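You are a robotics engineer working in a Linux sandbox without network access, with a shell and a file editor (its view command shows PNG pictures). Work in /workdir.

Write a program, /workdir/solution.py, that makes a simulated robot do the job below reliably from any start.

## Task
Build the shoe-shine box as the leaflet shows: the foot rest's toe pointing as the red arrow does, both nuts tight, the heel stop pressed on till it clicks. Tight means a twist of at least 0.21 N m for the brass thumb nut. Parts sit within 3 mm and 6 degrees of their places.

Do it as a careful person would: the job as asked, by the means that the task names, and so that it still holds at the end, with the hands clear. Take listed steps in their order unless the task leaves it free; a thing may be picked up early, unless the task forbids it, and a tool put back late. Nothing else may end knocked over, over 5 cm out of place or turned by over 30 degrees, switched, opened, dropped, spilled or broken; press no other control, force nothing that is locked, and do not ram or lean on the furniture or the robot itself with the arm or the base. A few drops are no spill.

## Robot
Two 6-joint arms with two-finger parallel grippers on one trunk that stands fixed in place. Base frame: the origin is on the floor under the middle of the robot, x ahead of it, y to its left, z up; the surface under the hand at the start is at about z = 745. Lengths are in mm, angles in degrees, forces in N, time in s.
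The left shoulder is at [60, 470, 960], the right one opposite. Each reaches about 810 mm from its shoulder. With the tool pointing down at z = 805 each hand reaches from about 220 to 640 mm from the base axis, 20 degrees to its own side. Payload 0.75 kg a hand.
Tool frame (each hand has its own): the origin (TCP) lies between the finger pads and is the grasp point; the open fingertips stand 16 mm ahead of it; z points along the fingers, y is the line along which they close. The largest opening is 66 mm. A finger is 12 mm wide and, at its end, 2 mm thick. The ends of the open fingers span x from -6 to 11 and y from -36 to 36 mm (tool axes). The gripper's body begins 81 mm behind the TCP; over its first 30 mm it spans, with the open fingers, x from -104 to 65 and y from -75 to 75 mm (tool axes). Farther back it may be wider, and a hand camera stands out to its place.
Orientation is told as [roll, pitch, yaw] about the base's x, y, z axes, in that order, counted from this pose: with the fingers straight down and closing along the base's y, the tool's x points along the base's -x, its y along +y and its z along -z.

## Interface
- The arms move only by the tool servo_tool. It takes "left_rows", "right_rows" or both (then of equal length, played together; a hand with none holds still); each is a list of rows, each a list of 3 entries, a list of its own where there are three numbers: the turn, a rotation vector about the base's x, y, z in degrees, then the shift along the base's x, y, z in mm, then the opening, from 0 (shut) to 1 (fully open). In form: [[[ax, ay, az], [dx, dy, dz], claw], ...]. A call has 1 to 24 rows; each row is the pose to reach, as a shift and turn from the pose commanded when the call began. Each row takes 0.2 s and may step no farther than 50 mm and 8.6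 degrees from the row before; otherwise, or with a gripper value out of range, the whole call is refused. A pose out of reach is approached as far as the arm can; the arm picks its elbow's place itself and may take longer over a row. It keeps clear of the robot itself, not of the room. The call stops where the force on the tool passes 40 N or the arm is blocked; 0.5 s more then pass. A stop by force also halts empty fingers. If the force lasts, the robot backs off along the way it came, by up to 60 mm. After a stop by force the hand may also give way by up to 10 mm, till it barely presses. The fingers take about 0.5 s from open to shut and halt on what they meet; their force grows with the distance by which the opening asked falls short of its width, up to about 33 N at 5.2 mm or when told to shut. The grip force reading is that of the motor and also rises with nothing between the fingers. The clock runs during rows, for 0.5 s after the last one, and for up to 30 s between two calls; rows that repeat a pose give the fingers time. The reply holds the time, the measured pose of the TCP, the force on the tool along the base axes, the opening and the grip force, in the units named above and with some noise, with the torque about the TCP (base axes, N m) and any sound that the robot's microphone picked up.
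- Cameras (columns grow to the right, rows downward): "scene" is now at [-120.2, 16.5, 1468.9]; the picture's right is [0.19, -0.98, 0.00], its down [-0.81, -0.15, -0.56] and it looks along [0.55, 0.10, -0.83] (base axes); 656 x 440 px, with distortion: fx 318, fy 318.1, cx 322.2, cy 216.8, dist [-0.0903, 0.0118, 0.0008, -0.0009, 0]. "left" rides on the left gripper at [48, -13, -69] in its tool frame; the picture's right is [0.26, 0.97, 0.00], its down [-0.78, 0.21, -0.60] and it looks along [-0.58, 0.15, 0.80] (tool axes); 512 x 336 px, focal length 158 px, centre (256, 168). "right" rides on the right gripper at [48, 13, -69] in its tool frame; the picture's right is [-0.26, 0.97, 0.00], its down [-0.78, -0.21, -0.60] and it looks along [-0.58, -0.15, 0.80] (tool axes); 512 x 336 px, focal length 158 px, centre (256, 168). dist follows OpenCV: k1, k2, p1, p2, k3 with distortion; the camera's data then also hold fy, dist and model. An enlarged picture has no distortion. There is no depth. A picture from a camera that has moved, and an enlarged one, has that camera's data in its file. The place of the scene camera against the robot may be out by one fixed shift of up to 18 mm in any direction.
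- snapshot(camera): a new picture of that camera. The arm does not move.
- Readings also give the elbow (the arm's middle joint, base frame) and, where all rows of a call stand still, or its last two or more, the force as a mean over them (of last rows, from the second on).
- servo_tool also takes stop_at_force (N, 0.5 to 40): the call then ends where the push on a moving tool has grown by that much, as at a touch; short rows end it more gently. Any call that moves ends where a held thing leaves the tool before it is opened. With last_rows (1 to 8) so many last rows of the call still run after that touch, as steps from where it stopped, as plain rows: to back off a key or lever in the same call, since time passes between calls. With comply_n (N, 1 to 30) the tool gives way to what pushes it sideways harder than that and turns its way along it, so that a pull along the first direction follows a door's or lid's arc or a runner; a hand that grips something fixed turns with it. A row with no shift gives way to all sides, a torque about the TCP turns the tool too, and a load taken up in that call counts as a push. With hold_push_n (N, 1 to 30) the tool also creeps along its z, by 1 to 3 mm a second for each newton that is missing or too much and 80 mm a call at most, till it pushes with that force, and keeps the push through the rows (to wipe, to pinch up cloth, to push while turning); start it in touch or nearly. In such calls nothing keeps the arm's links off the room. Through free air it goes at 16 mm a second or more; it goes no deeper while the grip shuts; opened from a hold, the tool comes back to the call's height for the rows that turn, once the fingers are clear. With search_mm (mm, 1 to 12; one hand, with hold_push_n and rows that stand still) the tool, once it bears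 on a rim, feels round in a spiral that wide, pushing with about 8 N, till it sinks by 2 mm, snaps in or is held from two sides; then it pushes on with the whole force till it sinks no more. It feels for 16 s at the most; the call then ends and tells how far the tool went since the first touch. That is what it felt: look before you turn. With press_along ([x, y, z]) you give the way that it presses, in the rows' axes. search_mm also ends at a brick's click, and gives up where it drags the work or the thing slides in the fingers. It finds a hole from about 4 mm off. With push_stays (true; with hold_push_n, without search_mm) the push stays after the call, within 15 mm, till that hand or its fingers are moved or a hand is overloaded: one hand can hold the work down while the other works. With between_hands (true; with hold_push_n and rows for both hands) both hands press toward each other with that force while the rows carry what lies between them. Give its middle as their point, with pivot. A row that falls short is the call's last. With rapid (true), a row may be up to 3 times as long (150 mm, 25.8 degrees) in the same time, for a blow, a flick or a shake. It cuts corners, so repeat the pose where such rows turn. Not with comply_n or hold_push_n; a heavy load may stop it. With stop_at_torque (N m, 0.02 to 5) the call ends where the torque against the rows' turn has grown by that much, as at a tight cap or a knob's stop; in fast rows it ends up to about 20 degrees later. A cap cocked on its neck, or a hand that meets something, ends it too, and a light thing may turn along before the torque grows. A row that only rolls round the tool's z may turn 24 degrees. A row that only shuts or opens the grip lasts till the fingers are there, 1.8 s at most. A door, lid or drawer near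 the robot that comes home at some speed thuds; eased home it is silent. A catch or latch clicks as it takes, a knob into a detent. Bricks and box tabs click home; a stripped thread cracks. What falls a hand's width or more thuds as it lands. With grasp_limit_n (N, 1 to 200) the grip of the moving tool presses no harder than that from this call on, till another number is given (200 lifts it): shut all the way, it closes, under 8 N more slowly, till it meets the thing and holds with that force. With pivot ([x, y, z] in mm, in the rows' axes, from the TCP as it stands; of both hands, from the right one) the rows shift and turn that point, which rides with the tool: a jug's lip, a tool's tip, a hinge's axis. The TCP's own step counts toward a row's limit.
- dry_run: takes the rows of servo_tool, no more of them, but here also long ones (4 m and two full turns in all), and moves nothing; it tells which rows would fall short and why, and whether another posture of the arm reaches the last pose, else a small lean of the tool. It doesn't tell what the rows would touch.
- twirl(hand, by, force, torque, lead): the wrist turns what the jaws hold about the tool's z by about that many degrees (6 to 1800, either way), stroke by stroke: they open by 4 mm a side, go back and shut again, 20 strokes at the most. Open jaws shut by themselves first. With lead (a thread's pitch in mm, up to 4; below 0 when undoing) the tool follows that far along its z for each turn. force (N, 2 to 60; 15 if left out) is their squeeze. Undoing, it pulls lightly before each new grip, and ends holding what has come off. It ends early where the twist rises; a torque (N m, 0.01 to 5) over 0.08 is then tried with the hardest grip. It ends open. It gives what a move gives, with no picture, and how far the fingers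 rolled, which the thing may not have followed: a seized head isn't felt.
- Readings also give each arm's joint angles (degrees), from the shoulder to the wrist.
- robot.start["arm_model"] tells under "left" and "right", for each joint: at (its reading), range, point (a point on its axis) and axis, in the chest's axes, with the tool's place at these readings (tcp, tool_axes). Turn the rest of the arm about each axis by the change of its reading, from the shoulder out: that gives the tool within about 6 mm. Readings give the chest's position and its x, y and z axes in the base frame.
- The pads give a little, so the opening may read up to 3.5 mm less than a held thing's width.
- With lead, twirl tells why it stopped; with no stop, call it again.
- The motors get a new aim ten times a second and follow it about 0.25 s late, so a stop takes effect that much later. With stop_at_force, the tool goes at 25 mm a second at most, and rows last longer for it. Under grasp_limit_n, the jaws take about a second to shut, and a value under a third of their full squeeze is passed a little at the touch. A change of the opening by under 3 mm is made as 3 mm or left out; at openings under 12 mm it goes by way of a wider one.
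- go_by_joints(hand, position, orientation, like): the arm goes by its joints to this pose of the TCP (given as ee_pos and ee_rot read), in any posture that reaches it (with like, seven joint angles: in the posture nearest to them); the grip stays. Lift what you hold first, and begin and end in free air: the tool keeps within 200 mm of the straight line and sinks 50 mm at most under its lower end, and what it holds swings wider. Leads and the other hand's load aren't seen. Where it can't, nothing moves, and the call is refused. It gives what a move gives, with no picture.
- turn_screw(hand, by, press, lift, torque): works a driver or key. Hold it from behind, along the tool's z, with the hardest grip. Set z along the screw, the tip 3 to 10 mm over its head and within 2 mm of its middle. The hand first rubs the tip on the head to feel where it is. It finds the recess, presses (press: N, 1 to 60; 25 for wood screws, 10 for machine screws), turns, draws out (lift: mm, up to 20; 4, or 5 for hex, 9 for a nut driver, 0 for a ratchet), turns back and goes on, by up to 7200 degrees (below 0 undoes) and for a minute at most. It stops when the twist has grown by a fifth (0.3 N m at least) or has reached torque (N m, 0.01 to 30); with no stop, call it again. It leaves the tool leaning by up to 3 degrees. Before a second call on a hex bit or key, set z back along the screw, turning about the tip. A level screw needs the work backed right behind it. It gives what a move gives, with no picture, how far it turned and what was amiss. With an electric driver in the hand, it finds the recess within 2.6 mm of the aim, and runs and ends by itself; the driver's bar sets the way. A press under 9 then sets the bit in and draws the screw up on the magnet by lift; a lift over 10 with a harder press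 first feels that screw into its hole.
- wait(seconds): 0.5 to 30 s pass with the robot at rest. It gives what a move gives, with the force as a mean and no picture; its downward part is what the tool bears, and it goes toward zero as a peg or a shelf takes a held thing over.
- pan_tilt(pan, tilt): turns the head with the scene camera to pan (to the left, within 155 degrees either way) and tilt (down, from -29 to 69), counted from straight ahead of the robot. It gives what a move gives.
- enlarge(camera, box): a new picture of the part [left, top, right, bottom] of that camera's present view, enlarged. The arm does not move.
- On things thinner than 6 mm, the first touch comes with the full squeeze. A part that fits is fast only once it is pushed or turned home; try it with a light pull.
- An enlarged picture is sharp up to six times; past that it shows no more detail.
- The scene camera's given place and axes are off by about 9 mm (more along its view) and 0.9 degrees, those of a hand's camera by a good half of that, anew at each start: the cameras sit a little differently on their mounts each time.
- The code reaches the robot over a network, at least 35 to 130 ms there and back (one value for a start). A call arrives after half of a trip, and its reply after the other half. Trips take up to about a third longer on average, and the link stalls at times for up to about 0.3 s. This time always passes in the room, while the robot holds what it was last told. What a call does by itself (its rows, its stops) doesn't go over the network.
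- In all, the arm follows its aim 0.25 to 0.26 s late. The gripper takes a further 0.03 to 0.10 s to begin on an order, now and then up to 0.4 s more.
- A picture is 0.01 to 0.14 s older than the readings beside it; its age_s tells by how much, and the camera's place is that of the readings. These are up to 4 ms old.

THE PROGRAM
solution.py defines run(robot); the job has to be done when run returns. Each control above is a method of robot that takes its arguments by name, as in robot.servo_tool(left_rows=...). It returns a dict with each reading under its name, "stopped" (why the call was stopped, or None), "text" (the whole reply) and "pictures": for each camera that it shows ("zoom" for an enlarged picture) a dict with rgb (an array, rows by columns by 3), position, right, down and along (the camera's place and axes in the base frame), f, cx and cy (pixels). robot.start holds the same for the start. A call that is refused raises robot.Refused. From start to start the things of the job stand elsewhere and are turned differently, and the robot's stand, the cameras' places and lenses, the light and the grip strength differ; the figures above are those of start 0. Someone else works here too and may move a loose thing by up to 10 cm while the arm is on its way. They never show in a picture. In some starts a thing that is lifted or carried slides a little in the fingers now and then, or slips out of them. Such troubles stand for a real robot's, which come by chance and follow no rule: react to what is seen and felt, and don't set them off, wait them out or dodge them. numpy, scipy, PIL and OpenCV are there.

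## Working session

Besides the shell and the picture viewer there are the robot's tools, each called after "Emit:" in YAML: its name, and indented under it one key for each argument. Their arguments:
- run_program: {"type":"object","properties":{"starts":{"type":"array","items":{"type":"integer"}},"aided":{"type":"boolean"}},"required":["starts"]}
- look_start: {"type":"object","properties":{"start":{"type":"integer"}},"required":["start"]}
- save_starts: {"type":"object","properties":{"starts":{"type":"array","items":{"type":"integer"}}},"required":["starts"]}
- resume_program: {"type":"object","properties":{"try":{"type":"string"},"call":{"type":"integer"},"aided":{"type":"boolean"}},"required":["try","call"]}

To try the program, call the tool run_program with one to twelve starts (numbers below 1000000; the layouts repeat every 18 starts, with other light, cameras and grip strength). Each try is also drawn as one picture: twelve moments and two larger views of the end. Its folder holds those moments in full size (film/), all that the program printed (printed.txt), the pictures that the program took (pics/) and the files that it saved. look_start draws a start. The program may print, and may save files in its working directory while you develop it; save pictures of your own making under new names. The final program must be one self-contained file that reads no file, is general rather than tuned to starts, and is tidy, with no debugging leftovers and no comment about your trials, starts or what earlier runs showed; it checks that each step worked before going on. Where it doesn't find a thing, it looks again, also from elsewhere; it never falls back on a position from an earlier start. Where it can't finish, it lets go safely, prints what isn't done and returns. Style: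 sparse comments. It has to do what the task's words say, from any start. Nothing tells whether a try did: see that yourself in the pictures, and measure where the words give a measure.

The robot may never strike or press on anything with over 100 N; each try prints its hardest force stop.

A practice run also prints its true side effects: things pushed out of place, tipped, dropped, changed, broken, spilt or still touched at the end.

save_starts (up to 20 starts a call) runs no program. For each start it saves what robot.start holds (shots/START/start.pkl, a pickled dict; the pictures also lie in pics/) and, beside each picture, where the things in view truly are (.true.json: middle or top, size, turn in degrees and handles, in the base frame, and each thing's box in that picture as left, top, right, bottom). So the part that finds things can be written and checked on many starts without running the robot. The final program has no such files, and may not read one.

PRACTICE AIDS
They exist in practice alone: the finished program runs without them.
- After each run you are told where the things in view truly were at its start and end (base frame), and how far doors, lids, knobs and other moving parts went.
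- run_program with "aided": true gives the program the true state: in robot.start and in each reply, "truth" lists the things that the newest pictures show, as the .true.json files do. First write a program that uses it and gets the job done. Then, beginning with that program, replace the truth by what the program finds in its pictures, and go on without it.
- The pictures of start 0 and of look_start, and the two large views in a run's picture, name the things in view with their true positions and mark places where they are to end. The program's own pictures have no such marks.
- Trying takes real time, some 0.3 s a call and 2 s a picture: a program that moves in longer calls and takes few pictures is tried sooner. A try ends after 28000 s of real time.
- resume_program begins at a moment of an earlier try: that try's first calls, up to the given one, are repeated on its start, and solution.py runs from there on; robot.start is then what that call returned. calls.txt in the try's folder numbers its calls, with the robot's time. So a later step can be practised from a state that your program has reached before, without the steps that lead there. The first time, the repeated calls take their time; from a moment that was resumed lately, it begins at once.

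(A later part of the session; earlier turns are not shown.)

```bash
cd /workdir; cat src/e_arm.py
```

```text
# ---------------------------------------------------------------- the arms

UPPER, BEND, FOREARM, WRIST = np.hypot(59.5, 300), np.arctan2(59.5, 300), 300.0, 199.75
JOINT_LOW, JOINT_HIGH = np.array([[-110, -80, 13, -105, 8, -165], [110, 69.3, 170, 105, 124, 165]]) * DEG
REACH = UPPER + FOREARM - 4
TIP = np.array([4.0, 0.0, 16.0])
BODY = Model(box((-38, 15), 150, (-105, -72), ROBOT), box((-40, 42), 84, (-200, -62), ROBOT), box((33, 67), 66, (-105, -58), ROBOT),
             box((-104, -35), 60, (-135, -81), ROBOT), box(100, 110, (-250, -150), ROBOT), step=6.0)
LINK = Model(box(90, 100, (-45, 320), ROBOT), step=12.0)
BASE_PLATE = Frame(np.eye(4), model=Model(box((-200, 183), 1200, (700, 838), ROBOT), step=20.0))
EYE = np.eye(4)
HAND_SIZE, HAND_FOCUS = np.array([512, 336]), 157.8
GIVE = np.array([0.22, 0.22, 0.3, 1, 1, 1]) * DEG / 1000
TREMOR, BEATS = np.array([0.22, 0.3, 0.35, 0.3, 0.3, 0.3]) * DEG, np.array([4, 2, 2, 5, 6, 7])


class Setback(Exception):
    """A step that failed in a way that a fresh look may mend."""


@functools.lru_cache(None)
def blind_fingers(width):
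    return fingers(width, ROBOT)


class Arm:
    """Joint angles are the readings plus calibrated offsets; `bias` is what the last look found left over at the tool."""

    def __init__(self, name):
        self.name, self.side = name, 1 if name == "left" else -1
        self.shoulder = np.array([60.0, 470 * self.side, 960])
        along = unit(np.array([-0.578, 0.1535 * self.side, 0.8015]))
        down = unit(np.cross(along, [0.2565 * self.side, 0.9665, 0]))
        self.mount = pose((47.84, -12.63 * self.side, -69.04), np.c_[np.cross(down, along), down, along])
        self.offsets, self.bias, self.tool, self.held, self.cloth = np.zeros(6), EYE, Frame(EYE), None, None
        self.opening, self.aim, self.slack, self.adrift = 66.0, np.zeros(6), np.zeros(6), False
        self.grasp, self.origin, self.target, self.held_width, self.tries = None, None, None, 0.0, 0
        # Per joint: what the gravity model leaves over and a factor on the friction band, with their covariance.
        self.play = np.c_[np.zeros(6), np.ones(6)]
        self.play_cov = np.tile(np.diag([0.15 * DEG, 0.25]) ** 2, (6, 1, 1))

    def chain(self, q):
        R0 = rot_z(q[0])
        R1, R2 = R0 @ rot_y(q[1] + BEND), R0 @ rot_y(q[1] + q[2])
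        elbow = self.shoulder + UPPER * R1[:, 2]
        R = R2 @ rot_z(q[3]) @ rot_y(q[4]) @ rot_z(q[5])
        return pose(self.shoulder, R1), pose(elbow, R2), pose(elbow + FOREARM * R2[:, 2] + WRIST * R[:, 2], R)

    def fk(self, q):
        return self.chain(q)[2]

    def jacobian(self, q):
        """In the tool's axes."""
        upper, fore, M = self.chain(q)
        wrist = M[:3, 3] - WRIST * M[:3, 2]
        axes = np.array([UP, upper[:3, 1], upper[:3, 1], fore[:3, 2], fore[:3, :3] @ rot_z(q[3])[:, 1], M[:3, 2]])
        lever = M[:3, 3] - np.array([self.shoulder, self.shoulder, fore[:3, 3], wrist, wrist, wrist])
        return np.vstack([M[:3, :3].T @ np.cross(axes, lever).T, M[:3, :3].T @ axes.T])

    def leaned(self, M):
        """The pose, leaned a little about the fingertips where that brings the wrist within reach."""
        w = M[:3, 3] - WRIST * M[:3, 2] - self.shoulder
        if norm(w) <= REACH:
            return M
        axis, tip = np.cross(M[:3, 2], unit(w)), apply(M, TIP)
        angle = min((norm(w) - REACH) / ((WRIST + TIP[2]) * norm(axis) + 1), 4.5 * DEG)
        return pose(tip, rotmat(angle * unit(axis))) @ pose(-tip) @ M

    def ik(self, M, draw_in=False):
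        """Joint angles for a pose, or None; with draw_in, a pose out of reach is leaned and pulled toward the shoulder."""
        M = self.leaned(M) if draw_in else M
        w = M[:3, 3] - WRIST * M[:3, 2] - self.shoulder
        r, most = np.hypot(w[0], w[1]), REACH + 3.7 * (not draw_in)
        if r * r + w[2] ** 2 > most ** 2:
            if not draw_in or abs(w[2]) > most:
                return None
            r = np.sqrt(most ** 2 - w[2] ** 2)
        bend = acos((r * r + w[2] ** 2 - UPPER ** 2 - FOREARM ** 2) / (2 * UPPER * FOREARM))
        q0 = np.arctan2(w[1], w[0])
        q1 = np.arctan2(r, w[2]) - np.arctan2(FOREARM * np.sin(bend), UPPER + FOREARM * np.cos(bend)) - BEND
        R = (rot_z(q0) @ rot_y(q1 + bend + BEND)).T @ M[:3, :3]
        q = np.array([q0, q1, bend + BEND, np.arctan2(R[1, 2], R[0, 2]), acos(R[2, 2]), np.arctan2(R[2, 1], -R[2, 0])])
        within = np.clip(q, JOINT_LOW + self.offsets, JOINT_HIGH + self.offsets)
        return within if abs(q - within).max() <= 2.5 * DEG * draw_in else None

    def sag(self, q):
        """How far gravity draws each joint from its aim."""
        upper, fore, M = self.chain(q)
        out = np.array([np.cos(q[0]), np.sin(q[0]), 0])
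        a, b, c = upper[:3, 2] @ out, fore[:3, 2] @ out, M[:3, 2] @ out
        elbow = 3.75 * b + 0.74 * c
        return np.array([0, 0.15 * (6.15 * a + elbow), 0.2 * elbow, 0, 0, 0]) * DEG

    def read(self, reply):
        name = self.name
        q = np.delete(reply[name + "_joint angles"], 2) * DEG * ([-1, 1, 1, -1, 1, -1] if self.side > 0 else 1)
        M = pose(reply[name + "_ee_pos"], Rotation.from_euler("xyz", reply[name + "_ee_rot"], degrees=True).as_matrix() @ DOWN)
        scale = 1 / spread(0.03, 0.03)
        J = np.vstack([self.jacobian(q) * scale[:, None], np.eye(6) / (0.03 * DEG)])
        self.reading = q + np.linalg.lstsq(J, np.r_[untwist(inv(self.fk(q)) @ M) * scale, np.zeros(6)], rcond=None)[0]
        self.width, self.force = reply[name + "_grip_width"], np.array(reply[name + "_wrist_force"])
        self.twist = -M[:3, 2] @ reply[name + "_wrist_torque"]
        self.tool.local = self.fk(self.q) @ self.bias

    @property
    def q(self):
        return self.reading + self.offsets

    @property
    def gripping(self):
        return self.width > 0.75 * self.held_width - 2.6

    def band(self, q):
        """The half width of each joint's friction band; the shoulder's grows with its load."""
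        return np.array([0.24, 0.2, 0.42, 0.16, 0.14, 0.28]) * DEG + [0, 0.5 * abs(self.sag(q)[1]), 0, 0, 0, 0]

    def aim_for(self, q, slack):
        return q - self.offsets - self.sag(q) - self.play[:, 0] + self.play[:, 1] * self.band(q) * slack

    def halt(self):
        """After a stop the commanded pose is only roughly known."""
        self.aim, self.slack, self.adrift = self.aim_for(self.q, 0), np.zeros(6), True

    def aims(self, path):
        """Aims that take the joints along a path, each one leading its joint by the friction band."""
        aims, before = [], self.q
        for q in path:
            self.slack = np.clip(self.slack + (q - before) / (0.025 * DEG), -1, 1)
            aims.append(self.aim_for(q, self.slack))
            before = q
        return aims

    def learn(self, start):
        """Updates the friction model after a move through free air."""
        miss, band = self.aim_for(self.q, self.slack) - self.aim, self.band(self.q)
        for j, travel in enumerate(self.reading - start):
            P = self.play_cov[j]
            P += np.diag([min(0.1 * abs(travel), 0.06 * DEG), 0.02]) ** 2
            if travel * self.slack[j] > 0.5 * DEG and abs(miss[j]) < 1.2 * DEG:
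                h = np.array([1, -self.slack[j] * band[j]])
                gain = P @ h / (h @ P @ h + (0.15 * DEG + 0.1 * band[j] + 0.01 * abs(travel)) ** 2)
                self.play[j] += gain * miss[j]
                P -= np.outer(gain, h @ P)
        self.play[:, 1] = np.clip(self.play[:, 1], 0.4, 2)

    def shape(self, q, width):
        upper, fore, M = self.chain(q)
        return [(blind_fingers(round(width)), M), (BODY, M), (LINK, fore), (LINK, upper)]

    def solids(self, q=None):
        return [Frame(M, model=model) for model, M in self.shape(self.q if q is None else q, self.width)]

    def clearance(self, q, width, things, load=None, enough=30.0):
        """Least gap between the arm, with a (model, pose in the tool) load, and the things or the table."""
        shape = self.shape(q, width)[:3]
        shape += [(load[0], shape[0][1] @ load[1])] if load else []
        least = enough
        for k, (model, M) in enumerate(shape):
            extra = (0, 4, 10, 0)[k]
            low = (model.corners @ M[2, :3]).min() + M[2, 3]
            least = min(least, low - TABLE_Z - extra)
            for thing in things + [BASE_PLATE]:
                W = thing.world
                if least > -3 and low - extra - least < W[2, 3] + (thing.model.body @ W[2, :3]).max() + 130 * (thing.kind == "floor"):
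                    least = min(least, gap(model, M, thing.model, W, max(least, 0) + extra) - extra)
        return least

    def strain(self, q):
        """How much a posture costs in precision."""
        tilt = acos(-self.fk(q)[2, 2]) / DEG
        near_limit = np.maximum(1 - np.minimum(q - JOINT_LOW, JOINT_HIGH - q) / (np.array([1, 5, 28, 25, 18, 12]) * DEG), 0)
        return (tilt / 45) ** 2 + 3 * (near_limit ** 2).sum() + 0.05 * abs(q[5])

    def line(self, A, B, step=12.0):
        """Joint path of a straight move, with a short first row to take up the slack."""
        length = max(norm(B[:3, 3] - A[:3, 3]), 250 * norm(rotvec(B[:3, :3] @ A[:3, :3].T)))
        n = int(length / step) + 1
        shares = ([0.7 / length] if length / n > 2.5 else []) + [(k + 1) / n for k in range(n)]
        return [self.ik(blend(A, B, s) @ inv(self.bias), True) for s in shares]

    def sweep(self, a, b, step=36.0):
        """Joint path of a move that is straight in the joints."""
        poses = [self.fk(a + (b - a) * k / 4) for k in range(5)]
        length = 4 * max(max(norm(B[:3, 3] - A[:3, 3]), 330 * norm(rotvec(B[:3, :3] @ A[:3, :3].T))) for A, B in zip(poses, poses[1:]))
        n = int(length / step) + 1
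        return [a + (b - a) * (k + 1) / n for k in range(n)]

    def rise(self, q, things, load, least):
        """Postures above this one, 20 mm apart, as far up as they are free."""
        path, M = [q], self.fk(q)
        while len(path) < 17:
            q = self.ik(raised(M, 20 * len(path)), True)
            if q is None or self.clearance(q, self.opening, things, load, 12) < least:
                return
            path.append(q)
            yield q

    def route(self, goal, things):
        """A free joint path to the goal: up, across and down, as low as it can be."""
        load = self.held and (self.held.model, self.held.local)
        ends = [self.clearance(q, self.opening, things, load, 19) - 1 for q in (self.q, goal)]
        across = self.sweep(self.q, goal, 15)
        if len(across) < 9 and all(self.clearance(q, self.opening, things, load, 19) > min(ends) for q in across):
            return self.sweep(self.q, goal)
        up, down = ([q] + list(self.rise(q, things, load, min(end, 6))) for q, end in zip((self.q, goal), ends))
        free = [[k for k, q in enumerate(side) if self.clearance(q, self.opening, things, load, 19) > 18] for side in (up, down)]
        for i, j in sorted(itertools.product(*[ks[::2] + ks[-1:] for ks in free]), key=lambda ij: sum(ij) + max(ij)):
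            across = self.sweep(up[i], down[j], 18)
            if all(self.clearance(q, self.opening, things, load, 19) > 18 for q in across[len(across) // 2::-1] + across[len(across) // 2:]):
                return up[1:i + 1] + up[i:i + 1] * (i > 0) + self.sweep(up[i], down[j]) + down[j::-1] * (j > 0)
        return None


class Rig:
    """The robot: both arms and the three cameras."""

    def __init__(self, robot):
        self.robot, self.arms = robot, [Arm("left"), Arm("right")]
        self.head, self.lens, self.cloth, self.clicked = Frame(EYE), None, None, False
        self.take(robot.start)

    def take(self, reply):
        self.reply = reply
        self.clicked |= bool(re.search("heard.*(click|snap)", reply["text"]))
        for arm in self.arms:
            arm.read(reply)

    def other(self, arm):
        return self.arms[arm is self.arms[0]]

    def send(self, aims):
        """Plays joint aims, the same number for each arm given."""
        tracks = {arm: [arm.aim] + list(track) for arm, track in aims.items()}
        pieces = [1] + [max(len(arm.sweep(t[k], t[k + 1], 45)) for arm, t in tracks.items()) for k in range(len(next(iter(aims.values()))))]
        tracks = {arm: [t[k - 1] + (t[k] - t[k - 1]) * (i + 1) / pieces[k] for k in range(1, len(t)) for i in range(pieces[k])]
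                  for arm, t in tracks.items()}
        for k in range(0, sum(pieces) - 1, 24):
            rows = {}
            for arm, track in tracks.items():
                A = arm.fk(arm.aim)
                rows[arm] = [[(rotvec(B[:3, :3] @ A[:3, :3].T) / DEG).tolist(), (B[:3, 3] - A[:3, 3]).tolist(), arm.opening / 66]
                             for B in map(arm.fk, track[k:k + 24])]
                arm.aim = track[k:k + 24][-1]
            self.play(rows)

    def play(self, rows, **options):
        try:
            self.take(self.robot.servo_tool(**{arm.name + "_rows": own for arm, own in rows.items()}, **options))
            stopped = self.reply["stopped"]
        except self.robot.Refused as refusal:
            stopped = "refused: %s" % refusal
        if stopped:
            for arm in rows:
                arm.halt()
            if "torque" not in stopped:
                raise Setback(stopped)

    def follow(self, arm, path, free=True):
        if not path or any(q is None for q in path):
            raise Setback("the %s arm has no free way" % arm.name)
        start, fast = arm.reading, len(arm.sweep(([arm.q] + path)[-2], path[-1], 13)) > 1
        self.send({arm: arm.aims(path + path[-1:] * 2 * fast)})
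        if free and not arm.adrift:
            arm.learn(start)

    def straight(self, arm, M, step=12.0, free=True):
        self.follow(arm, arm.line(arm.tool.world, M, step), free)

    def settle(self, arm, M, points=(TIP,), within=1.5, tries=2):
        """Corrects until these points of the tool are where the pose M puts them."""
        for _ in range(tries):
            if norm(apply(M, points) - apply(arm.tool.world, points), axis=1).max() < within:
                break
            self.straight(arm, M)

    def shake(self, arm, poses, size=1.0):
        """Goes through the poses with trembling joints, which frees them of friction and lets a part find its hole."""
        aims, k = [], np.arange(len(poses))
        sizes = np.minimum(np.minimum(k + 1, 2) / 2, k[::-1] / 5)
        for M, n, share in zip(poses, k, sizes):
            q = arm.ik(M @ inv(arm.bias), True)
            if q is None:
                raise Setback("the %s arm doesn't reach" % arm.name)
            aims.append(arm.aim_for(q, 0) + share * (arm.band(q) * arm.play[:, 1] + size * TREMOR) * (1 - 2 * (2 * n // BEATS % 2)) * [1, 1, -1, -1, 1, -1])
        arm.slack = np.zeros(6)
        self.send({arm: aims})

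    def roll(self, arm, turn, step=23.5 * DEG, **options):
        """Turns the last joint alone."""
        angles = np.linspace(0, turn, int(abs(turn) / step) + 2)[1:]
        rows = [[(arm.fk(arm.aim)[:3, 2] * a / DEG).tolist(), [0, 0, 0], arm.opening / 66] for a in angles]
        arm.aim, before = arm.aim + [0, 0, 0, 0, 0, turn], arm.q[5]
        self.play({arm: (rows + rows[-1:])[:24]}, **options)
        turned = flat(0, 0, 0, arm.q[5] - before)
        arm.bias = inv(turned) @ arm.bias @ turned
        arm.read(self.reply)

    def lean(self, arm, q, forces):
        """Presses straight down with these forces in turn, from a posture of touch."""
        give = -GIVE * (arm.fk(q)[2, :3] @ arm.jacobian(q)[:3])
        self.send({arm: arm.aims([q + force * give for force in forces])})

    def relax(self, arm):
        arm.slack = np.zeros(6)
        self.send({arm: [arm.aim_for(arm.q, arm.slack)]})

    def grip(self, arm, width):
        arm.opening = float(np.clip(width, 0, 66))
        self.send({arm: [arm.aim] * 2})

    def reset(self, arm):
        """Goes by the joints to where the arm is, after which its commanded pose is known exactly."""
        arm.halt()
        M = arm.fk(arm.aim)
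        like = np.insert(arm.aim * ([-1, 1, 1, -1, 1, -1] if arm.side > 0 else 1), 2, 0) / DEG
        orientation = Rotation.from_matrix(M[:3, :3] @ DOWN).as_euler("xyz", degrees=True)
        with suppress(self.robot.Refused):
            self.take(self.robot.go_by_joints(hand=arm.name, position=M[:3, 3].tolist(), orientation=orientation.tolist(), like=like.tolist()))
            arm.adrift = False

    def enlarge(self, camera, uv, size, zoom=6):
        low, high = uv.min(0), uv.max(0)
        half = size / 2 * np.clip(((high - low) / size).max(), 1 / zoom, 1)
        centre = np.clip((low + high) / 2, half, size - half)
        reply = self.robot.enlarge(camera=camera, box=[int(round(v)) for v in np.r_[centre - half, centre + half]])
        return reply["pictures"]["zoom"]

    def scene_picture(self, points):
        lens = self.lens
        p = apply(inv(self.head.world), points)
        xy = p[:, :2] / p[:, 2:]
        r2 = (xy * xy).sum(1, keepdims=True)
        uv = lens["f"] * xy * (1 + lens["dist"][0] * r2 + lens["dist"][1] * r2 * r2) + [lens["cx"], lens["cy"]]
        return self.enlarge("scene", uv, np.array(lens["rgb"].shape[1::-1]))

    def scene_view(self, picture, frame=None):
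        return View(picture, frame or self.head, self.cloth, self.arms[0].solids() + self.arms[1].solids() + [BASE_PLATE])

    def hand_view(self, arm, points):
        """An enlarged picture that holds the points; it is valid until the arm moves."""
        camera = Frame(arm.mount, arm.tool)
        p = apply(inv(camera.world), points)
        uv = np.clip(HAND_SIZE / 2 + HAND_FOCUS * p[:, :2] / np.maximum(p[:, 2:], 10), 0, HAND_SIZE)
        blockers = [Frame(EYE, arm.tool, blind_fingers(round(arm.width))), BASE_PLATE] + self.other(arm).solids()
        return View(self.enlarge(arm.name, uv, HAND_SIZE), camera, arm.cloth, blockers)
```

```bash
cd /workdir; cat src/f_plan.py
```

```text
# ---------------------------------------------------------------- planning

Grasp = namedtuple("Grasp", "pose width opening cost fine")
Gate = namedtuple("Gate", "height end give")
Move = namedtuple("Move", "cost arm grasp target")
PAD = np.array([4.0, 0.0, 12.0])
HOVER, SPARE = 9.0, 13.0
WALLS = ("side wall", "end wall", "divider")


class Step:
    """One part's place in the floor's frame.

    A gate is a height at which the part meets its mates, with one of its two ends and how far the mates give.
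    A part that has to be fastened stands `proud` of its place until then.
    """

    def __init__(self, kind, place, turns, *gates, aside=0, proud=0):
        self.kind, self.poses, self.aside, self.proud = kind, [place @ turn for turn in turns], flat(aside, 0), proud
        self.gates = [Gate(height, np.array([x, y, 0.0]), give) for height, x, y, give in gates]
        self.side = 1 if kind in WALLS + ("post",) else -1
        self.part, self.done = None, False


def leaflet_steps():
    any_turn = [flat(0, 0, 0, a * DEG) for a in range(0, 360, 30)]
    return [[Step("post", flat(112 * a, 66 * b, 7, k * np.pi / 2), [EYE], (14, 0, 0, 0)) for k, (a, b) in enumerate(CORNERS)],
            [Step("side wall", flat(0, 73.5 * s, 21), HALF_TURNS, (84, 104, 0, 1.5)) for s in SIGNS],
            [Step("end wall", flat(119.5 * s, 0, 21, np.pi / 2), HALF_TURNS, (84, 58, 0, 1.2), aside=11 * s) for s in SIGNS],
            [Step("divider", flat(0, 0, 21, np.pi / 2), HALF_TURNS, (55, 70, 0, 0), (37, 70, 0, 1.2), (18, 73, 0, 0))],
            [Step("rail", flat(112 * s, 0, 105), HALF_TURNS, (38, 0, 0, 0), (23, 0, 0, 0), (12, 0, 66, 0)) for s in SIGNS],
            [Step("bridge", flat(0, 0, 119), HALF_TURNS, (24, 112, 0, 0), (9, 112, 0, 0))],
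            [Step("nut", flat(112 * s, 0, 133), any_turn, (10, 0, 0, 0), proud=5.7) for s in SIGNS],
            [Step("pillar", flat(45 * s, 0, 133), any_turn, (11, 0, 0, 0)) for s in SIGNS],
            [Step("foot rest", flat(0, 0, 168), [EYE], (11, 45, 0, 0))],
            [Step("heel stop", flat(-77, 0, 181), HALF_TURNS, (9, 0, 0, 0), proud=1.4)]]


def grasps_at(pad, point, azimuth, width, tilts, cost=0.0, fine=True):
    """Tool poses in a part's frame that close along a level line; only `fine` ones are used to fit the part."""
    for tilt, roll in itertools.product(tilts, (0, np.pi)):
        R = rot_z(azimuth * DEG) @ rot_y(tilt * DEG) @ DOWN @ rot_z(roll)
        yield Grasp(pose(point - R @ pad, R), width, min(width + SPARE, 66), cost, fine)


@functools.lru_cache(None)
def grasps(kind):
    some, many, circle, sides = range(-36, 37, 6), [*range(-110, 111, 10), -55, 55], range(0, 180, 15), range(0, 360, 90)
    sets = {
        "post": [((0, 0, z), a, 28, many, c) for z, c in ((78, 0), (86, 0.3), (58, 0.5)) for a in (0, 90)]
        + [((0, 0, 107), a, 8, (45, 52, 57, 62), 1.5, False) for a in range(0, 360, 10)]
        + [(rot_z((a + off) * DEG) @ (4, 0, z), a + off, 28 + 0.3 * abs(off), (70, 90, 110), 1 + abs(off) / 12, False)
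           for z in (22, 32, 58, 78) for a in sides for off in (-22, -12, 12, 22)]
        + [(rot_z(a * DEG) @ (shallow, 0, z), a, 28, range(60, 121, 15), 0.8 + shallow / 10, False)
           for z in (22, 32, 44, 80) for a in sides for shallow in (0, 7)],
        "side wall": [((x * s, 0, 41), 0, 6, some, c) for x, c in ((11, 0), (35, 1.5)) for s in SIGNS],
        "end wall": [((x * s, 0, z), 0, 6, some, (x / 36) ** 2 + (z - 69) / 10) for x in (16, 22, 28, 34) for z in (69, 75) for s in SIGNS],
        "divider": [((x, 0, 42), 0, 6, some, abs(x) / 25) for x in (-25, 0, 25)],
        "rail": [((0, y, 8.5), 90, 28, some, abs(y) / 30, abs(y) < 30) for y in (-68, -45, -20, 0, 20, 45, 68)],
        "bridge": [((x, 0, 8.5), 0, 40, some, abs(x) / 25, abs(x) < 30) for x in (-75, -18, 0, 18, 75)],
        "foot rest": [((x, 0, 8), 0, 51 + 0.126 * (x + 20), some, abs(x - 5) / 25, abs(x) < 30) for x in (-40, -15, 5, 25)],
        "nut": [((0, 0, 7.5), a, 29, (0,)) for a in circle] + [((0, 0, 10), a, 29, (-35, -25, -15, 15, 25, 35), 0, False) for a in circle],
        "pillar": [((0, 0, 28), a, 28, range(-48, 49, 12)) for a in circle],
        "heel stop": [((0, 0, 10), a, w, tilts, (a == 0) / 3, tilts is not some) for a, w in ((90, 17.8), (0, 37.6)) for tilts in ((0,), some)]}
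    model, pad = MODELS[kind], PAD * [kind != "nut", 1, 1]
    return [g for s in sets[kind] for g in grasps_at(pad, *s)
            if gap(BODY, g.pose, model, EYE, 9) > 8 and gap(blind_fingers(round(g.opening)), g.pose, model, EYE, 3) > 2]


def backed(M, distance):
    """The tool drawn upward within the plane of its fingers."""
    return pose(distance * unit(UP - M[2, 1] * M[:3, 1])) @ M


def levelled(R):
    """The nearest turn with one of its axes plumb."""
    k = np.argmax(abs(R[2]))
    axis = R[:, k] * np.sign(R[2, k])
    return rotmat(unit(np.cross(axis, UP)) * acos(axis[2])) @ R


def heading(arm, point):
    return np.arctan2(*(point - arm.shoulder)[1::-1])


def cheapest(moves):
    return sorted((m for m in moves if m.cost < np.inf), key=lambda m: m.cost)


def effort(arm, M, rise, lean=False):
    """Strain of working at a tool pose and `rise` above it; with `lean`, the tool may lean to reach."""
    if M[2, 2] > -0.25:
        return np.inf
    costs = []
    for wanted in (M, raised(M, rise)):
        reached = arm.leaned(wanted) if lean else wanted
        q = arm.ik(reached)
        if q is None:
            return np.inf
        costs.append(arm.strain(q) + (norm(reached[:3, 2] - wanted[:3, 2]) / (2 * DEG)) ** 2)
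    return max(costs)


def roomy(arm, M, grasp, things, least=2.0):
    """Whether the hand can come to this grasp, shut there and leave."""
    stages = [(0, grasp.opening), (14, grasp.opening), (30, grasp.opening), (50, grasp.opening), (0, grasp.width)]
    postures = ((arm.ik(backed(M, d), True), width) for d, width in stages)
    return all(q is not None and arm.clearance(q, width, things, None, max(least, 0) + 1) > least for q, width in postures)


def free_height(thing, things):
    """How far a thing has to go up to be out of whatever it stands in."""
    return next((h for h in range(4, 100, 4) if all(
        gap(thing.model, raised(thing.world, h), t.model, t.world, 3) > 2 for t in things if t is not thing)), 100)


def picks(arms, thing, things):
    """The grasps that are in reach and free, the easiest first."""
    others, rise = [t for t in things if t is not thing], free_height(thing, things) + 2
    moves = cheapest(Move(g.cost + 0.6 * effort(arm, thing.world @ g.pose, rise, True), arm, g, None)
                     for arm in arms for g in grasps(thing.kind))
    for narrower, least in ((0, 2), (5, 0.5), (6, -2.5)):
        tight = (m._replace(grasp=m.grasp._replace(opening=m.grasp.opening - narrower)) for m in moves[:260])
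        free = [m for m in tight if roomy(m.arm, thing.world @ m.grasp.pose, m.grasp, others, least)]
        if free:
            break
    return free


def fittings(moves, floor, steps):
    """Each pick carried on to each open place."""
    return cheapest(Move(m.cost + 0.7 * (m.arm.side != step.side) + 1.5 * effort(m.arm, floor @ M @ m.grasp.pose, step.gates[0].height + HOVER),
                         m.arm, m.grasp, (step, M)) for m in moves if m.grasp.fine for step in steps for M in step.poses)


def direct_move(moves, thing, floor, steps, things):
    others = [t for t in things if t is not thing]
    return next((m for least in (5.5, 1)[thing.kind not in WALLS:] for m in fittings(moves, floor, steps)
                 if roomy(m.arm, floor @ m.target[1] @ m.grasp.pose, m.grasp, others, least)), None)


def takers(arms, kind, floor, steps, upright):
    """Grasps that lead on from a resting part, with what is then left to do as their cost."""
    ends = fittings([Move(g.cost, arm, g, None) for arm in arms for g in grasps(kind)], floor, steps)
    best = []
    for arm in arms:
        own = cheapest({id(m.grasp): m for m in ends[::-1] if m.arm is arm and (upright or m.grasp.pose[2, 2] > -0.87)}.values())
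        best += own[:24] if upright else own[:36]
    worker = next(arm for arm in arms if arm.side == steps[0].side)
    if kind == "post":
        return best + [Move(3.0, worker, g, None) for g in grasps(kind) if not upright and g.cost == 0 and abs(g.pose[2, 2] + 0.7) < 0.08]
    return best + [Move(2.2 + g.cost, worker, g, None) for g in grasps(kind) if not g.fine][::3]


def free_spots(table, taken):
    """Spots on the bare table, and the room around each."""
    spots = np.array([p for p in itertools.product(range(250, 700, 25), range(-550, 680, 25)) if cv2.pointPolygonTest(table, p, True) > 50])
    for model, M in taken:
        spots = spots[model.distance(apply(inv(M), np.c_[spots, np.full(len(spots), TABLE_Z + 3)])) > 0]
    room = cKDTree(np.vstack([apply(M, model.cloud) for model, M in taken])[:, :2]).query(spots)[0]
    return spots[room > 34], room[room > 34]


def on_table(model, M, table):
    corners = apply(M, box(*zip(model.low, model.high), 0)[0])[:, :2]
    return corners[:, 0].min() > 208 and all(cv2.pointPolygonTest(table, tuple(p), False) > 0 for p in corners)


def staged_move(arms, moves, thing, floor, steps, things, table, keep_off):
    """One of the picks, carried on to a free spot on the table from which the part is fitted most easily."""
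    others, kind, source = [t for t in things if t is not thing], thing.kind, thing.world
    taken = [(t.model, t.world) for t in others] + [(MODELS["floor"], M) for M in keep_off]
    rests = [np.eye(3)] + [levelled(source[:3, :3])] * int(source[2, 2] < 0.9)
    moves = moves[:8] + moves[8::len(moves) // (8 if len(rests) == 1 else 40) + 1]
    spots, room = free_spots(table, taken)
    if not moves or not len(spots):
        return None
    giver = norm(spots - moves[0].arm.shoulder[:2], axis=1)
    taker = norm(spots - next(arm for arm in arms if arm.side == steps[0].side).shoulder[:2], axis=1)
    away, roominess = norm(spots - source[:2, 3], axis=1), np.minimum(room, 60 + thing.model.radius / 2)
    ranks = [abs(taker - 450) / 4 + away / 10, abs(giver - 590) / 2 + away / 20, np.maximum(np.maximum(giver, taker), 550) / 2 + away / 4]
    chosen, options = [], []
    for n, rank in enumerate(ranks):
        for k in np.argsort(rank - roominess):
            if len(chosen) < 6 * (n + 1) and all(norm(spots[k] - spots[j]) > 40 for j in chosen):
                chosen.append(k)
    for rest in rests:
        later = takers(arms, kind, floor, steps, rest is rests[0])
        for k, yaw in itertools.product(chosen, range(0, 360, 15 if kind not in ROUND else 45)):
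            M = rest_on(kind, rot_z(yaw * DEG) @ rest, *spots[k])
            if on_table(thing.model, M, table) and (room[k] > thing.model.radius + 18
                                                    or all(gap(thing.model, M, model, W, 19) > 18 for model, W in taken)):
                puts = cheapest(m._replace(cost=m.cost + 0.6 * effort(m.arm, M @ m.grasp.pose, 8)) for m in moves)[:2]
                takes = puts and cheapest(m._replace(cost=m.cost + 0.6 * effort(m.arm, M @ m.grasp.pose, 8)) for m in later)[:3]
                crowding = (max(90 - room[k], 0) / 60) ** 2 + away[k] / 1000
                options += [(a.cost + b.cost + crowding, M, (a, b)) for a in puts for b in takes]
                options += [(a.cost + 8 + taker[k] / 200 + crowding, M, (a,)) for a in puts[:1]]
    for cost, M, pair in sorted(options, key=lambda o: o[0]):
        if all(roomy(m.arm, M @ m.grasp.pose, m.grasp, others) for m in pair):
            return Move(cost, pair[0].arm, pair[0].grasp, M)
    return None


def rake_move(arms, thing, things):
    """A stroke of the shut fingers that draws a low part nearer or tips it off its edge, from the grasp's pose to the target."""
    others, model, tipping, strokes = [t for t in things if t is not thing], thing.model, on_edge(thing), []
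    longest = model.lengthwise * (model.high - model.low)
    height = apply(thing.world, model.corners)[:, 2].max() - 7 if tipping else TABLE_Z + 7
    for arm, share, swing in itertools.product(arms, *(((0,), (0,)) if tipping else ((-0.42, 0.42), (0, -30, 30)))):
        point = apply(thing.world, model.centre + share * longest) * [1, 1, 0] + height * UP
        out = thing.world[:3, 2] if tipping else rot_z(heading(arm, point) + swing * DEG)[:, 0]
        end = point - 25 * out + 6 * UP if tipping else point - 65 * out
        crossed = [t for t in others if gap(model, pose(-50 * out) @ thing.world, t.model, t.world, 3) < 2]
        for tilt, behind in itertools.product(range(0, 55, 3), range(20, 60, 2)):
            turns = [slanted(arm, point, a, 0, 0) for a in (tilt, 0.75 * tilt)]
            A, B = (pose(p - R @ TIP, R) for p, R in zip((point + behind * out, end), turns))
            postures = [arm.ik(M) for M in (A, raised(A, 20), blend(A, B, 0.5), B)]
            if all(q is not None for q in postures) and gap(blind_fingers(0), A, model, thing.world) > 5 - tilt / 6 and all(
                    arm.clearance(q, 0, others, None, 2) > 1 for q in postures):
                cost = arm.strain(postures[0]) + abs(swing) / 30 + sum(1 if t.model.radius < 30 else 9 for t in crossed)
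                strokes.append(Move(cost, arm, Grasp(inv(thing.world) @ A, 0, 0, 0, False), inv(thing.world) @ B))
                break
    return min(strokes, key=lambda m: m.cost, default=None)


def slanted(arm, point, tilt, swing, roll):
    """A tool that leans back toward its shoulder, or `swing` degrees aside of it."""
    return rot_z(heading(arm, point) + swing * DEG) @ rot_y(-tilt * DEG) @ DOWN @ rot_z(roll * DEG)


def apart(arms, postures):
    return min(gap(*a, *b, 60) for a in arms[0].shape(postures[0], 66)[:3] for b in arms[1].shape(postures[1], 66)[:3])


def touch(arm, point, *slant):
    """The tool pose with the lowest corner of its fingertips on a point."""
    R = slanted(arm, point, *slant)
    return pose(point - R @ (TIP - [np.clip(50 * R[2, 0], -5, 5), 0, 0]), R)


def press_slants(arms, points):
    """Slants for the hand that holds down and the one that presses, as upright as they can be side by side."""
    slants = list(itertools.product(range(0, 50, 5), (0, -25, 25), (0, 180)))
    ranked = [sorted((effort(arm, touch(arm, p, *s), 35) + weight * (s[0] / 30) ** 2, s) for s in slants)
              for arm, p, weight in zip(arms, points, (0, 2))]
    for (a, hold), (b, press) in sorted(itertools.product(*ranked), key=lambda pair: pair[0][0] + pair[1][0]):
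        if a + b < np.inf and all(apart(arms, [arms[0].ik(touch(arms[0], points[0], *hold)),
                                               arms[1].ik(raised(touch(arms[1], points[1], *press), h))]) > 24 for h in (0, 35)):
            return hold, press
    raise Setback("the hands can't both reach the foot rest")


def rod_grasp(arm, floor, end, *slant):
    p = apply(floor, (112 * end, 0, 120))
    R = slanted(arm, p, *slant)
    return pose(p - R @ PAD, R)


def rod_holds(arms, poses, ends, fitted):
    """A hold on its rod for each arm that lasts through these poses of the floor, with the postures."""
    ranked = []
    for arm, end in zip(arms, ends):
        holds = [(end, *h) for h in itertools.product(range(0, 60, 6), (0, -25, 25, -70, 70), (0, 180))]
        costs = [max(effort(arm, rod_grasp(arm, M, *h), 15) for M in (poses[0], poses[len(poses) // 2], poses[-1])) for h in holds]
        ranked.append([(c, h) for c, h in sorted(zip(costs, holds))[:30] if c < 4.5 and all(
            gap(blind_fingers(26), inv(M) @ rod_grasp(arm, M, *h), t.model, t.local, 4) > 3 for t in fitted for M in (poses[0], poses[-1]))][:12])
    for (_, left), (_, right) in sorted(itertools.product(*ranked), key=lambda pair: pair[0][0] + pair[1][0]):
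        postures = [[arm.ik(rod_grasp(arm, M, *h)) for arm, h in zip(arms, (left, right))] for M in poses]
        if all(q is not None for qs in postures for q in qs) and all(apart(arms, qs) > 20 for qs in postures[::2]):
            return (left, right), postures
    return None


def stretch(arm, floor):
    """How far the arm has to reach to the farthest wall."""
    return norm(apply(floor, [(119, 0, 0), (-119, 0, 0), (0, 73, 0), (0, -73, 0)])[:, :2] - arm.shoulder[:2], axis=1).max()


def floor_move(arms, worker, floor, things):
    """How to carry the floor by its rods to where the worker reaches it well: legs of (poses, holds), and what is in the way."""
    fixed = [t for t in things if t.kind in ("rack", "leaflet")]
    parts = [t for t in things if t.parent is None and t is not floor and t not in fixed]
    model, start = floor.model, floor.world
    before = {t: gap(model, start, t.model, t.world, 15) for t in fixed + parts}

    def touched(poses, among, margin):
        return [t for t in among if before[t] < 2 and t in parts
                or any(gap(model, M, t.model, t.world, 15) < min(margin, before[t] - 1.5) for M in poses)]

    sites = []
    for x, y, turn, way in itertools.product(range(302, 440, 12), range(0, 190, 10), (0, -8, 8, -15, 15, -22, 22), SIGNS):
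        M = flat(x, y * worker.side, TABLE_Z, (90 * way + turn) * DEG)
        swing, far = abs(wrap(yaw_of(M) - yaw_of(start))), stretch(worker, M)
        if apply(M, model.body)[:, 0].min() > 198 and swing < 115 * DEG and far < 604:
            sites.append(((max(far - 532, 0) / 25) ** 2 + x / 50 + y / 150 + (turn / 12) ** 2 + swing, M))
    sites = itertools.islice(((c, M) for c, M in sorted(sites, key=lambda s: s[0])
                              if all(gap(model, M, t.model, t.world, 12) > 11 for t in fixed)), 12)
    ways = []
    for cost, M in sites:
        for dx, dy, share in [(0, 0, 0.5)] + list(itertools.product((-50, 0, -115), (-60, -120, 0), (0, 0.5, 1))):
            via = pose((start[:3, 3] + M[:3, 3]) / 2 + (dx, dy, 0), blend(start, M, share)[:3, :3])
            poses = [blend(A, B, k / 8) for A, B in ((start, via), (via, M)) for k in range(1, 9)]
            if min(apply(P, model.body)[:, 0].min() for P in poses) > 196 and not touched(poses, fixed, 10):
                in_way = touched(poses[1::2], parts, 14)
                ways.append((cost + len(in_way) + np.hypot(dx, dy) / 200 + abs(share - 0.5) / 2, [start] + poses))
                if not in_way or len(ways) % 4 == 0:
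                    break
    for _, poses in sorted(ways, key=lambda w: w[0]):
        ends = [np.sign(poses[-1][1, 0]) * arm.side for arm in arms]
        for cuts in ((0, 16), (0, 8, 16), (0, 3, 9, 16)):
            legs = [(poses[a:b + 1], rod_holds(arms, poses[a:b + 1], ends, family(floor, things)[1:])) for a, b in zip(cuts, cuts[1:])]
            if all(holds for _, holds in legs):
                brushed = [t for t in parts if any(arm.clearance(q, 40, [t], None, 13) < 12
                                                   for _, holds in legs for qs in holds[1][::2] for arm, q in zip(arms, qs))]
                return [(leg, holds[0]) for leg, holds in legs], list(dict.fromkeys(touched(poses, parts, 14) + brushed))
    return None
```

```bash
cd /workdir; cat src/g_sight.py
```

```text
# ---------------------------------------------------------------- knowing where things are

OFFSET_SPREAD = np.array([0.9, 0.5, 0.7, 2.3, 1.6, 2.2]) * DEG
TOOL_SPREAD = spread(1.5, 0.4)


def around(point, radius, height=0.0):
    return np.asarray(point) + np.array([(a * radius, b * radius, z) for a, b in CORNERS for z in (0, height)])


def outline(thing, margin=0.0):
    return apply(thing.world, box(*zip(thing.model.low - margin, thing.model.high + margin), 0)[0])


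def shift_between(A, B, model):
    return norm(apply(A, model.body) - apply(B, model.body), axis=1).max()


class Bench(Rig):
    """The robot with its knowledge of the table."""

    def __init__(self, robot):
        super().__init__(robot)
        self.floor, self.leaflet, self.rack = (Frame(EYE, kind=k) for k in ("floor", "leaflet", "rack"))
        self.things, self.lost, self.shunned, self.table, self.looks = [], [], [], None, Counter()
        self.ready = self.surveyed = False

    def present(self):
        return [t for t in self.things if not set(t.chain()) & set(self.lost)]

    def lose(self, thing):
        """The next survey looks for the thing, and elsewhere than where it was thought to be."""
        thing.attach(None)
        self.lost.append(thing)
        self.shunned.append(thing.world)

    def obstacles(self, arm):
        return [t for t in self.present() if t is not arm.held] + self.other(arm).solids()

    def travel(self, arm, M, alone=True):
        """Goes to a pose by a free way; when working alone, the other arm makes room if it has to."""
        goal, other = arm.ik(M, True), self.other(arm)
        if goal is None:
            raise Setback("the %s arm doesn't reach" % arm.name)
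        path = arm.route(goal, self.obstacles(arm))
        if alone and (path is None or apart((arm, other), (goal, other.q)) < 45):
            self.park(other)
            path = arm.route(goal, self.obstacles(arm))
        self.follow(arm, path)
        if arm.adrift:
            self.reset(arm)
        arm.bias = EYE
        arm.read(self.reply)

    def park(self, arm):
        M = pose((200, 700 * arm.side, 1060), rot_z(59 * DEG * arm.side) @ DOWN)
        if norm(arm.tool.world[:3, 3] - M[:3, 3]) > 60:
            self.travel(arm, M, False)

    def sweep_both(self, x, y, z, yaw):
        goals = [arm.ik(pose((x, y * arm.side, z), rot_z(yaw * DEG * arm.side) @ DOWN)) for arm in self.arms]
        n = max(len(arm.sweep(arm.q, q)) for arm, q in zip(self.arms, goals))
        starts = [arm.reading for arm in self.arms]
        self.send({arm: arm.aims([*np.linspace(arm.q, q, n + 1)[1:], q]) for arm, q in zip(self.arms, goals)})
        for arm, start in zip(self.arms, starts):
            arm.learn(start)

    @staticmethod
    def overlook(arm, point, distance, pitch, swing=0, roll=0, off=17):
        """A tool pose whose camera sees the point from this far, `pitch` degrees off the plumb."""
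        R = rot_z(heading(arm, point) + swing * DEG) @ rot_y(-pitch * DEG) @ DOWN @ rot_z(roll * DEG) @ rot_y(off * DEG)
        return pose(point - R @ (arm.mount[:3, 3] + distance * rot_y(-off * DEG)[:, 2]), R)

    def viewpoints(self, arm, point, distance, lowest):
        """Free poses above `lowest` that show the point, the steepest first."""
        obstacles = self.obstacles(arm)
        for pitch, farther in itertools.product(range(10, 75, 10), (1, 1.25)):
            M = self.overlook(arm, point, distance * farther, pitch)
            q = arm.ik(M)
            if q is not None and M[2, 3] > lowest and q[2] > 22 * DEG and arm.clearance(q, 66, obstacles) > 25:
                yield M

    def calibrate_mounts(self):
        """Places each hand camera against its own fingers."""
        self.sweep_both(280, 520, 1020, -20)
        cameras, pairs = {arm: Frame(arm.mount, arm.tool) for arm in self.arms}, {arm: [] for arm in self.arms}
        for opening in (26, 46, 66):
            for arm in self.arms:
                arm.opening = opening
            self.send({arm: [arm.aim] * 3 for arm in self.arms})
            for arm in self.arms:
                picture = self.enlarge(arm.name, np.array([[96, 90], [416, 300]]), HAND_SIZE)
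                pairs[arm].append((View(picture, cameras[arm]), Frame(EYE, arm.tool, fingers(arm.width, FINGER))))
        for arm, camera in cameras.items():
            fit(pairs[arm], {camera: spread(3.5, 0.6)}, reach=50, rounds=(14,))
            fit(pairs[arm], {camera: spread(2, 0.3)}, reach=14)
            arm.mount = camera.local

    def table_view(self):
        boxes = [box(x, y, (TABLE_Z, 830), 0)[0] for x in ((230, 540), (500, 860)) for y in ((-600, -170), (-200, 250), (220, 680))]
        return self.scene_view(mosaic([self.scene_picture(b) for b in boxes]))

    def first_survey(self):
        self.sweep_both(200, 700, 1060, 59)
        self.robot.pan_tilt(pan=(0, 8, -8)[self.looks[self.head] % 3], tilt=48)
        self.looks[self.head] += 1
        self.lens = self.robot.snapshot(camera="scene")["pictures"]["scene"]
        axes = Rotation.from_matrix(np.c_[self.lens["right"], self.lens["down"], self.lens["along"]]).as_matrix()
        self.head.local = pose(self.lens["position"], axes)
        view, floor, leaflet, rack = self.table_view(), self.floor, self.leaflet, self.rack
        view.cloth = self.cloth = cloth_tone(view)
        floor.local = next(Survey(view).poses(floor, [], 1), EYE)
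        if floor.local is EYE:
            raise Setback("the floor of the box is not in sight")
        fit([(view, floor)], {self.head: spread((9, 9, 14), 0.7), floor: loose(floor, 6, 4)}, [], 25, (8, 5, 4))
        floor.local = by_arrow(floor, [view])
        survey = Survey(view)
        leaflet.local = survey.leaflet()
        fit([(view, leaflet)], {leaflet: loose(leaflet, 12, 1.5)}, [], 30, (6,))
        self.things = [floor, leaflet, rack] + [Frame(flat(x, 0, 6, np.pi / 2), rack, kind=kind) for x, kind in RACK_SLOTS]
        self.lost = locate([rack], self.things, survey)
        known = self.present()
        fit([(view, t) for t in known], {self.head: spread(3, 0.3), **{t: loose(t, 2, 1) for t in known if not t.parent}}, known)
        parts = [Frame(EYE, kind=kind) for kind, count in KIT.items() for _ in range(count)]
        self.things += parts
        self.table = survey.table
        self.lost = locate(self.lost + parts, self.things, Survey(view, self.table))

    def floor_sightings(self, arm):
        """Views of the floor from unlike postures, each with the joint readings."""
        centre, sightings = apply(self.floor.world, (0, 0, 21)), []
        for swing, roll, pitch in ((0, 0, 35), (-25, 60, 50), (25, 130, 25), (0, 0, 60), (25, -60, 45), (-25, -130, 30)):
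            for more, distance in itertools.product((0, 8, -8, 16, 24), (340, 300, 400)):
                M = self.overlook(arm, centre, distance, pitch + more, swing, roll)
                q = arm.ik(M)
                if q is not None and arm.strain(q) < 2.5 and M[2, 3] > 950 and arm.clearance(q, 66, self.obstacles(arm), None, 60) > 55:
                    self.follow(arm, arm.sweep(arm.q, q))
                    view = self.hand_view(arm, around(centre, 180))
                    view.frame.parent = view.blockers[0].parent = Frame(arm.tool.world)
                    sightings.append((arm, arm.reading, view))
                    break
        self.follow(arm, arm.sweep(arm.q, arm.ik(pose((200, 700 * arm.side, 1060), rot_z(59 * DEG * arm.side) @ DOWN))))
        arm.cloth = np.median([cloth_tone(view) for _, _, view in sightings], axis=0)
        return sightings

    def calibrate_joints(self):
        """Finds the joint offsets with which both arms see the floor in one place, and moves the survey there."""
        floor, things = self.floor, self.present()
        sightings = [s for arm in self.arms for s in self.floor_sightings(arm)]
        for doubt, reach in ((1, 45), (0.3, 16), (0.1, None)):
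            seen = []
            for arm, reading, view in sightings:
                tool, J = view.frame.parent, arm.jacobian(reading) * OFFSET_SPREAD
                tool.local, view.cloth = arm.fk(reading + arm.offsets), arm.cloth
                cov = doubt ** 2 * (J @ J.T + np.diag(spread(6, 0.5) ** 2)) + np.diag(TOOL_SPREAD ** 2)
                if fit([(view, floor)], {tool: cov}, things, reach, (8, 5))[0][0].share() > 0.4:
                    seen.append((arm, reading, tool.local))
            if min(sum(s[0] is arm for s in seen) for arm in self.arms) < 2:
                raise Setback("the hand cameras don't find the floor of the box")

            def misses(x):
                offsets = {arm: x[6 * k:6 * k + 6] * OFFSET_SPREAD for k, arm in enumerate(self.arms)}
                G = floor.world @ flat(10 * x[12], 10 * x[13], 0, x[14] * DEG) @ inv(floor.world)
                r = [untwist(inv(arm.fk(reading + offsets[arm])) @ G @ M) / spread(0.9, 0.25) for arm, reading, M in seen]
                return np.concatenate([x] + [v / (1 + v @ v / 25) ** 0.25 for v in r]), offsets, G

            _, offsets, G = misses(least_squares(lambda x: misses(x)[0], np.zeros(15)).x)
            for frame in [self.head] + [t for t in self.things if not t.parent]:
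                frame.local = G @ frame.local
            self.table = (self.table @ G[:2, :2].T + G[:2, 3]).astype(np.float32)
            for arm in self.arms:
                arm.offsets = offsets[arm]
                arm.read(self.reply)
        floor.local = by_arrow(floor, [view for _, _, view in sightings])

    def prepare(self):
        for arm in self.arms:
            self.reset(arm)
        self.calibrate_mounts()
        self.first_survey()
        self.calibrate_joints()
        before = self.floor.world
        self.resurvey()
        if shift_between(before, self.floor.world, self.floor.model) > 8:
            raise Setback("the floor of the box moved while the arms were calibrated on it")
        self.ready = True

    def resurvey(self):
        """Checks the things on the table against a new view from above, and looks for those that are gone."""
        for arm in self.arms:
            self.park(arm)
        view = self.table_view()
        for thing in [t for t in self.present() if t.parent is None and t is not self.leaflet]:
            before = thing.local
            if colour_share(view, thing, self.present())[1] > 0.35:
                if judge(thing, self.present(), [view], 8) < (0.55 if thing.kind in LONG else 0.4):
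                    self.lost.append(thing)
                if shift_between(before, thing.local, thing.model) < 5:
                    thing.local = before
        if self.lost:
            self.lost = locate(self.lost, self.things, Survey(view, self.table), self.shunned)
        self.shunned, self.surveyed = [], True
        self.search()

    def search(self):
        """Looks over the table with the hand cameras until nothing is lost."""
        points = [np.array([x, y, TABLE_Z]) for x in (310, 520, 730) for y in range(-450, 700, 220)]
        while self.lost and points:
            last = (self.rack if self.lost[0].local is EYE else self.lost[0]).world[:3, 3]
            point = points.pop(np.argmin(norm(points - last, axis=1)))
            arm = self.arms[int(point[1] < 0)]
            M = None if arm.held else next(self.viewpoints(arm, point, 320, 930), None)
            if M is not None:
                self.travel(arm, M)
                self.lost = locate(self.lost, self.things, Survey(self.hand_view(arm, around(point, 160, 80)), self.table))

    def sight(self, arm, views, subjects, free, reach=None):
        """Fits the free frames and the arm's tool to the views; returns how well each subject fits, with what it carries."""
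        things = self.present()
        subjects = [t for t in things if set(subjects) & set(t.chain())]
        arm.tool.local = arm.fk(arm.q)
        free = {arm.tool: TOOL_SPREAD, **free, **{v.frame.chain()[-1]: spread(1, 0.15) for v in views if v.frame.parent is not arm.tool}}
        edges, _ = fit([(v, t) for v in views for t in subjects], free, things, reach)
        arm.bias = inv(arm.fk(arm.q)) @ arm.tool.local
        return {t: pooled([e for e in edges if t in e.thing.chain()]) for t in subjects}

    def sight_box(self, arm, views, free, doubt=(2, 0.7), reach=16, least=0.24):
        floor = self.floor
        shares = self.sight(arm, views, [floor, *free], {**free, floor: loose(floor, *doubt, 0.05, 0.02)}, reach)
        if shares[floor] < least:
            raise Setback("the box is not where it was")
        return shares

    def inspect(self, arm, thing):
        """Refits a resting thing from the hand camera; tells whether it is still about where it was."""
        base, before, kept = thing.parent or thing, thing.world, {t: t.local for t in thing.chain()}
        view = self.hand_view(arm, outline(thing, 14))
        reach = int(min(10 * view.f / norm(view.frame.world[:3, 3] - apply(before, thing.model.centre)), 50))
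        refit(base, self.present(), view, reach, rolls(base))
        free = {base: loose(base, 3, 3, *leeway(base))}
        if thing is not base:
            free[thing] = spread((6, 0.4, 0.1), (2.5, 0.1, 0.4)) if base is self.rack else spread(1.5, 2)
        share = self.sight(arm, [view], [base], free, 24 if base is self.rack else 10)[thing]
        colour = colour_share(view, thing, self.present())[0]
        least = 0.2 * (colour < 0.8) if thing.kind in WALLS else max(0.45 - 0.05 * self.looks[thing], 0.35)
        self.looks[thing] += 1
        if share > least and colour > 0.45:
            return shift_between(before, thing.world, thing.model) < 9 and (norm(arm.bias[:3, 3]) < 5 or self.looks[thing] > 2)
        for frame, local in kept.items():
            frame.local = local
        arm.bias = EYE
        arm.read(self.reply)
        if thing is base:
            view = self.hand_view(arm, around(before[:3, 3], 130 + thing.model.radius, 60))
            if not locate([thing], self.present(), Survey(view, self.table)):
                return False
        if thing is base or self.looks[thing] > 2:
            self.lose(thing)
        raise Setback("the %s is not where it was" % thing.kind)
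```

```bash
sleep 330; tail -n 8 /tmp/m2.txt /tmp/m7.txt; pgrep -f mock.py
```

```text
==> /tmp/m2.txt <==
The box is built.
placed 18 of 18
mock 2 in box: 18 343s

==> /tmp/m7.txt <==
13156
13159
```

```bash
sleep 45; tail -n 8 /tmp/m7.txt; tail -n 3 /tmp/mock7/log.txt | cut -c1-200; pgrep -f mock.py
```

```text
The box is built.
placed 18 of 18
mock 7 in box: 18 361s
 990  park R t1205 c345
 991  PRINT The box is built.
 991  END t1210 c345
```

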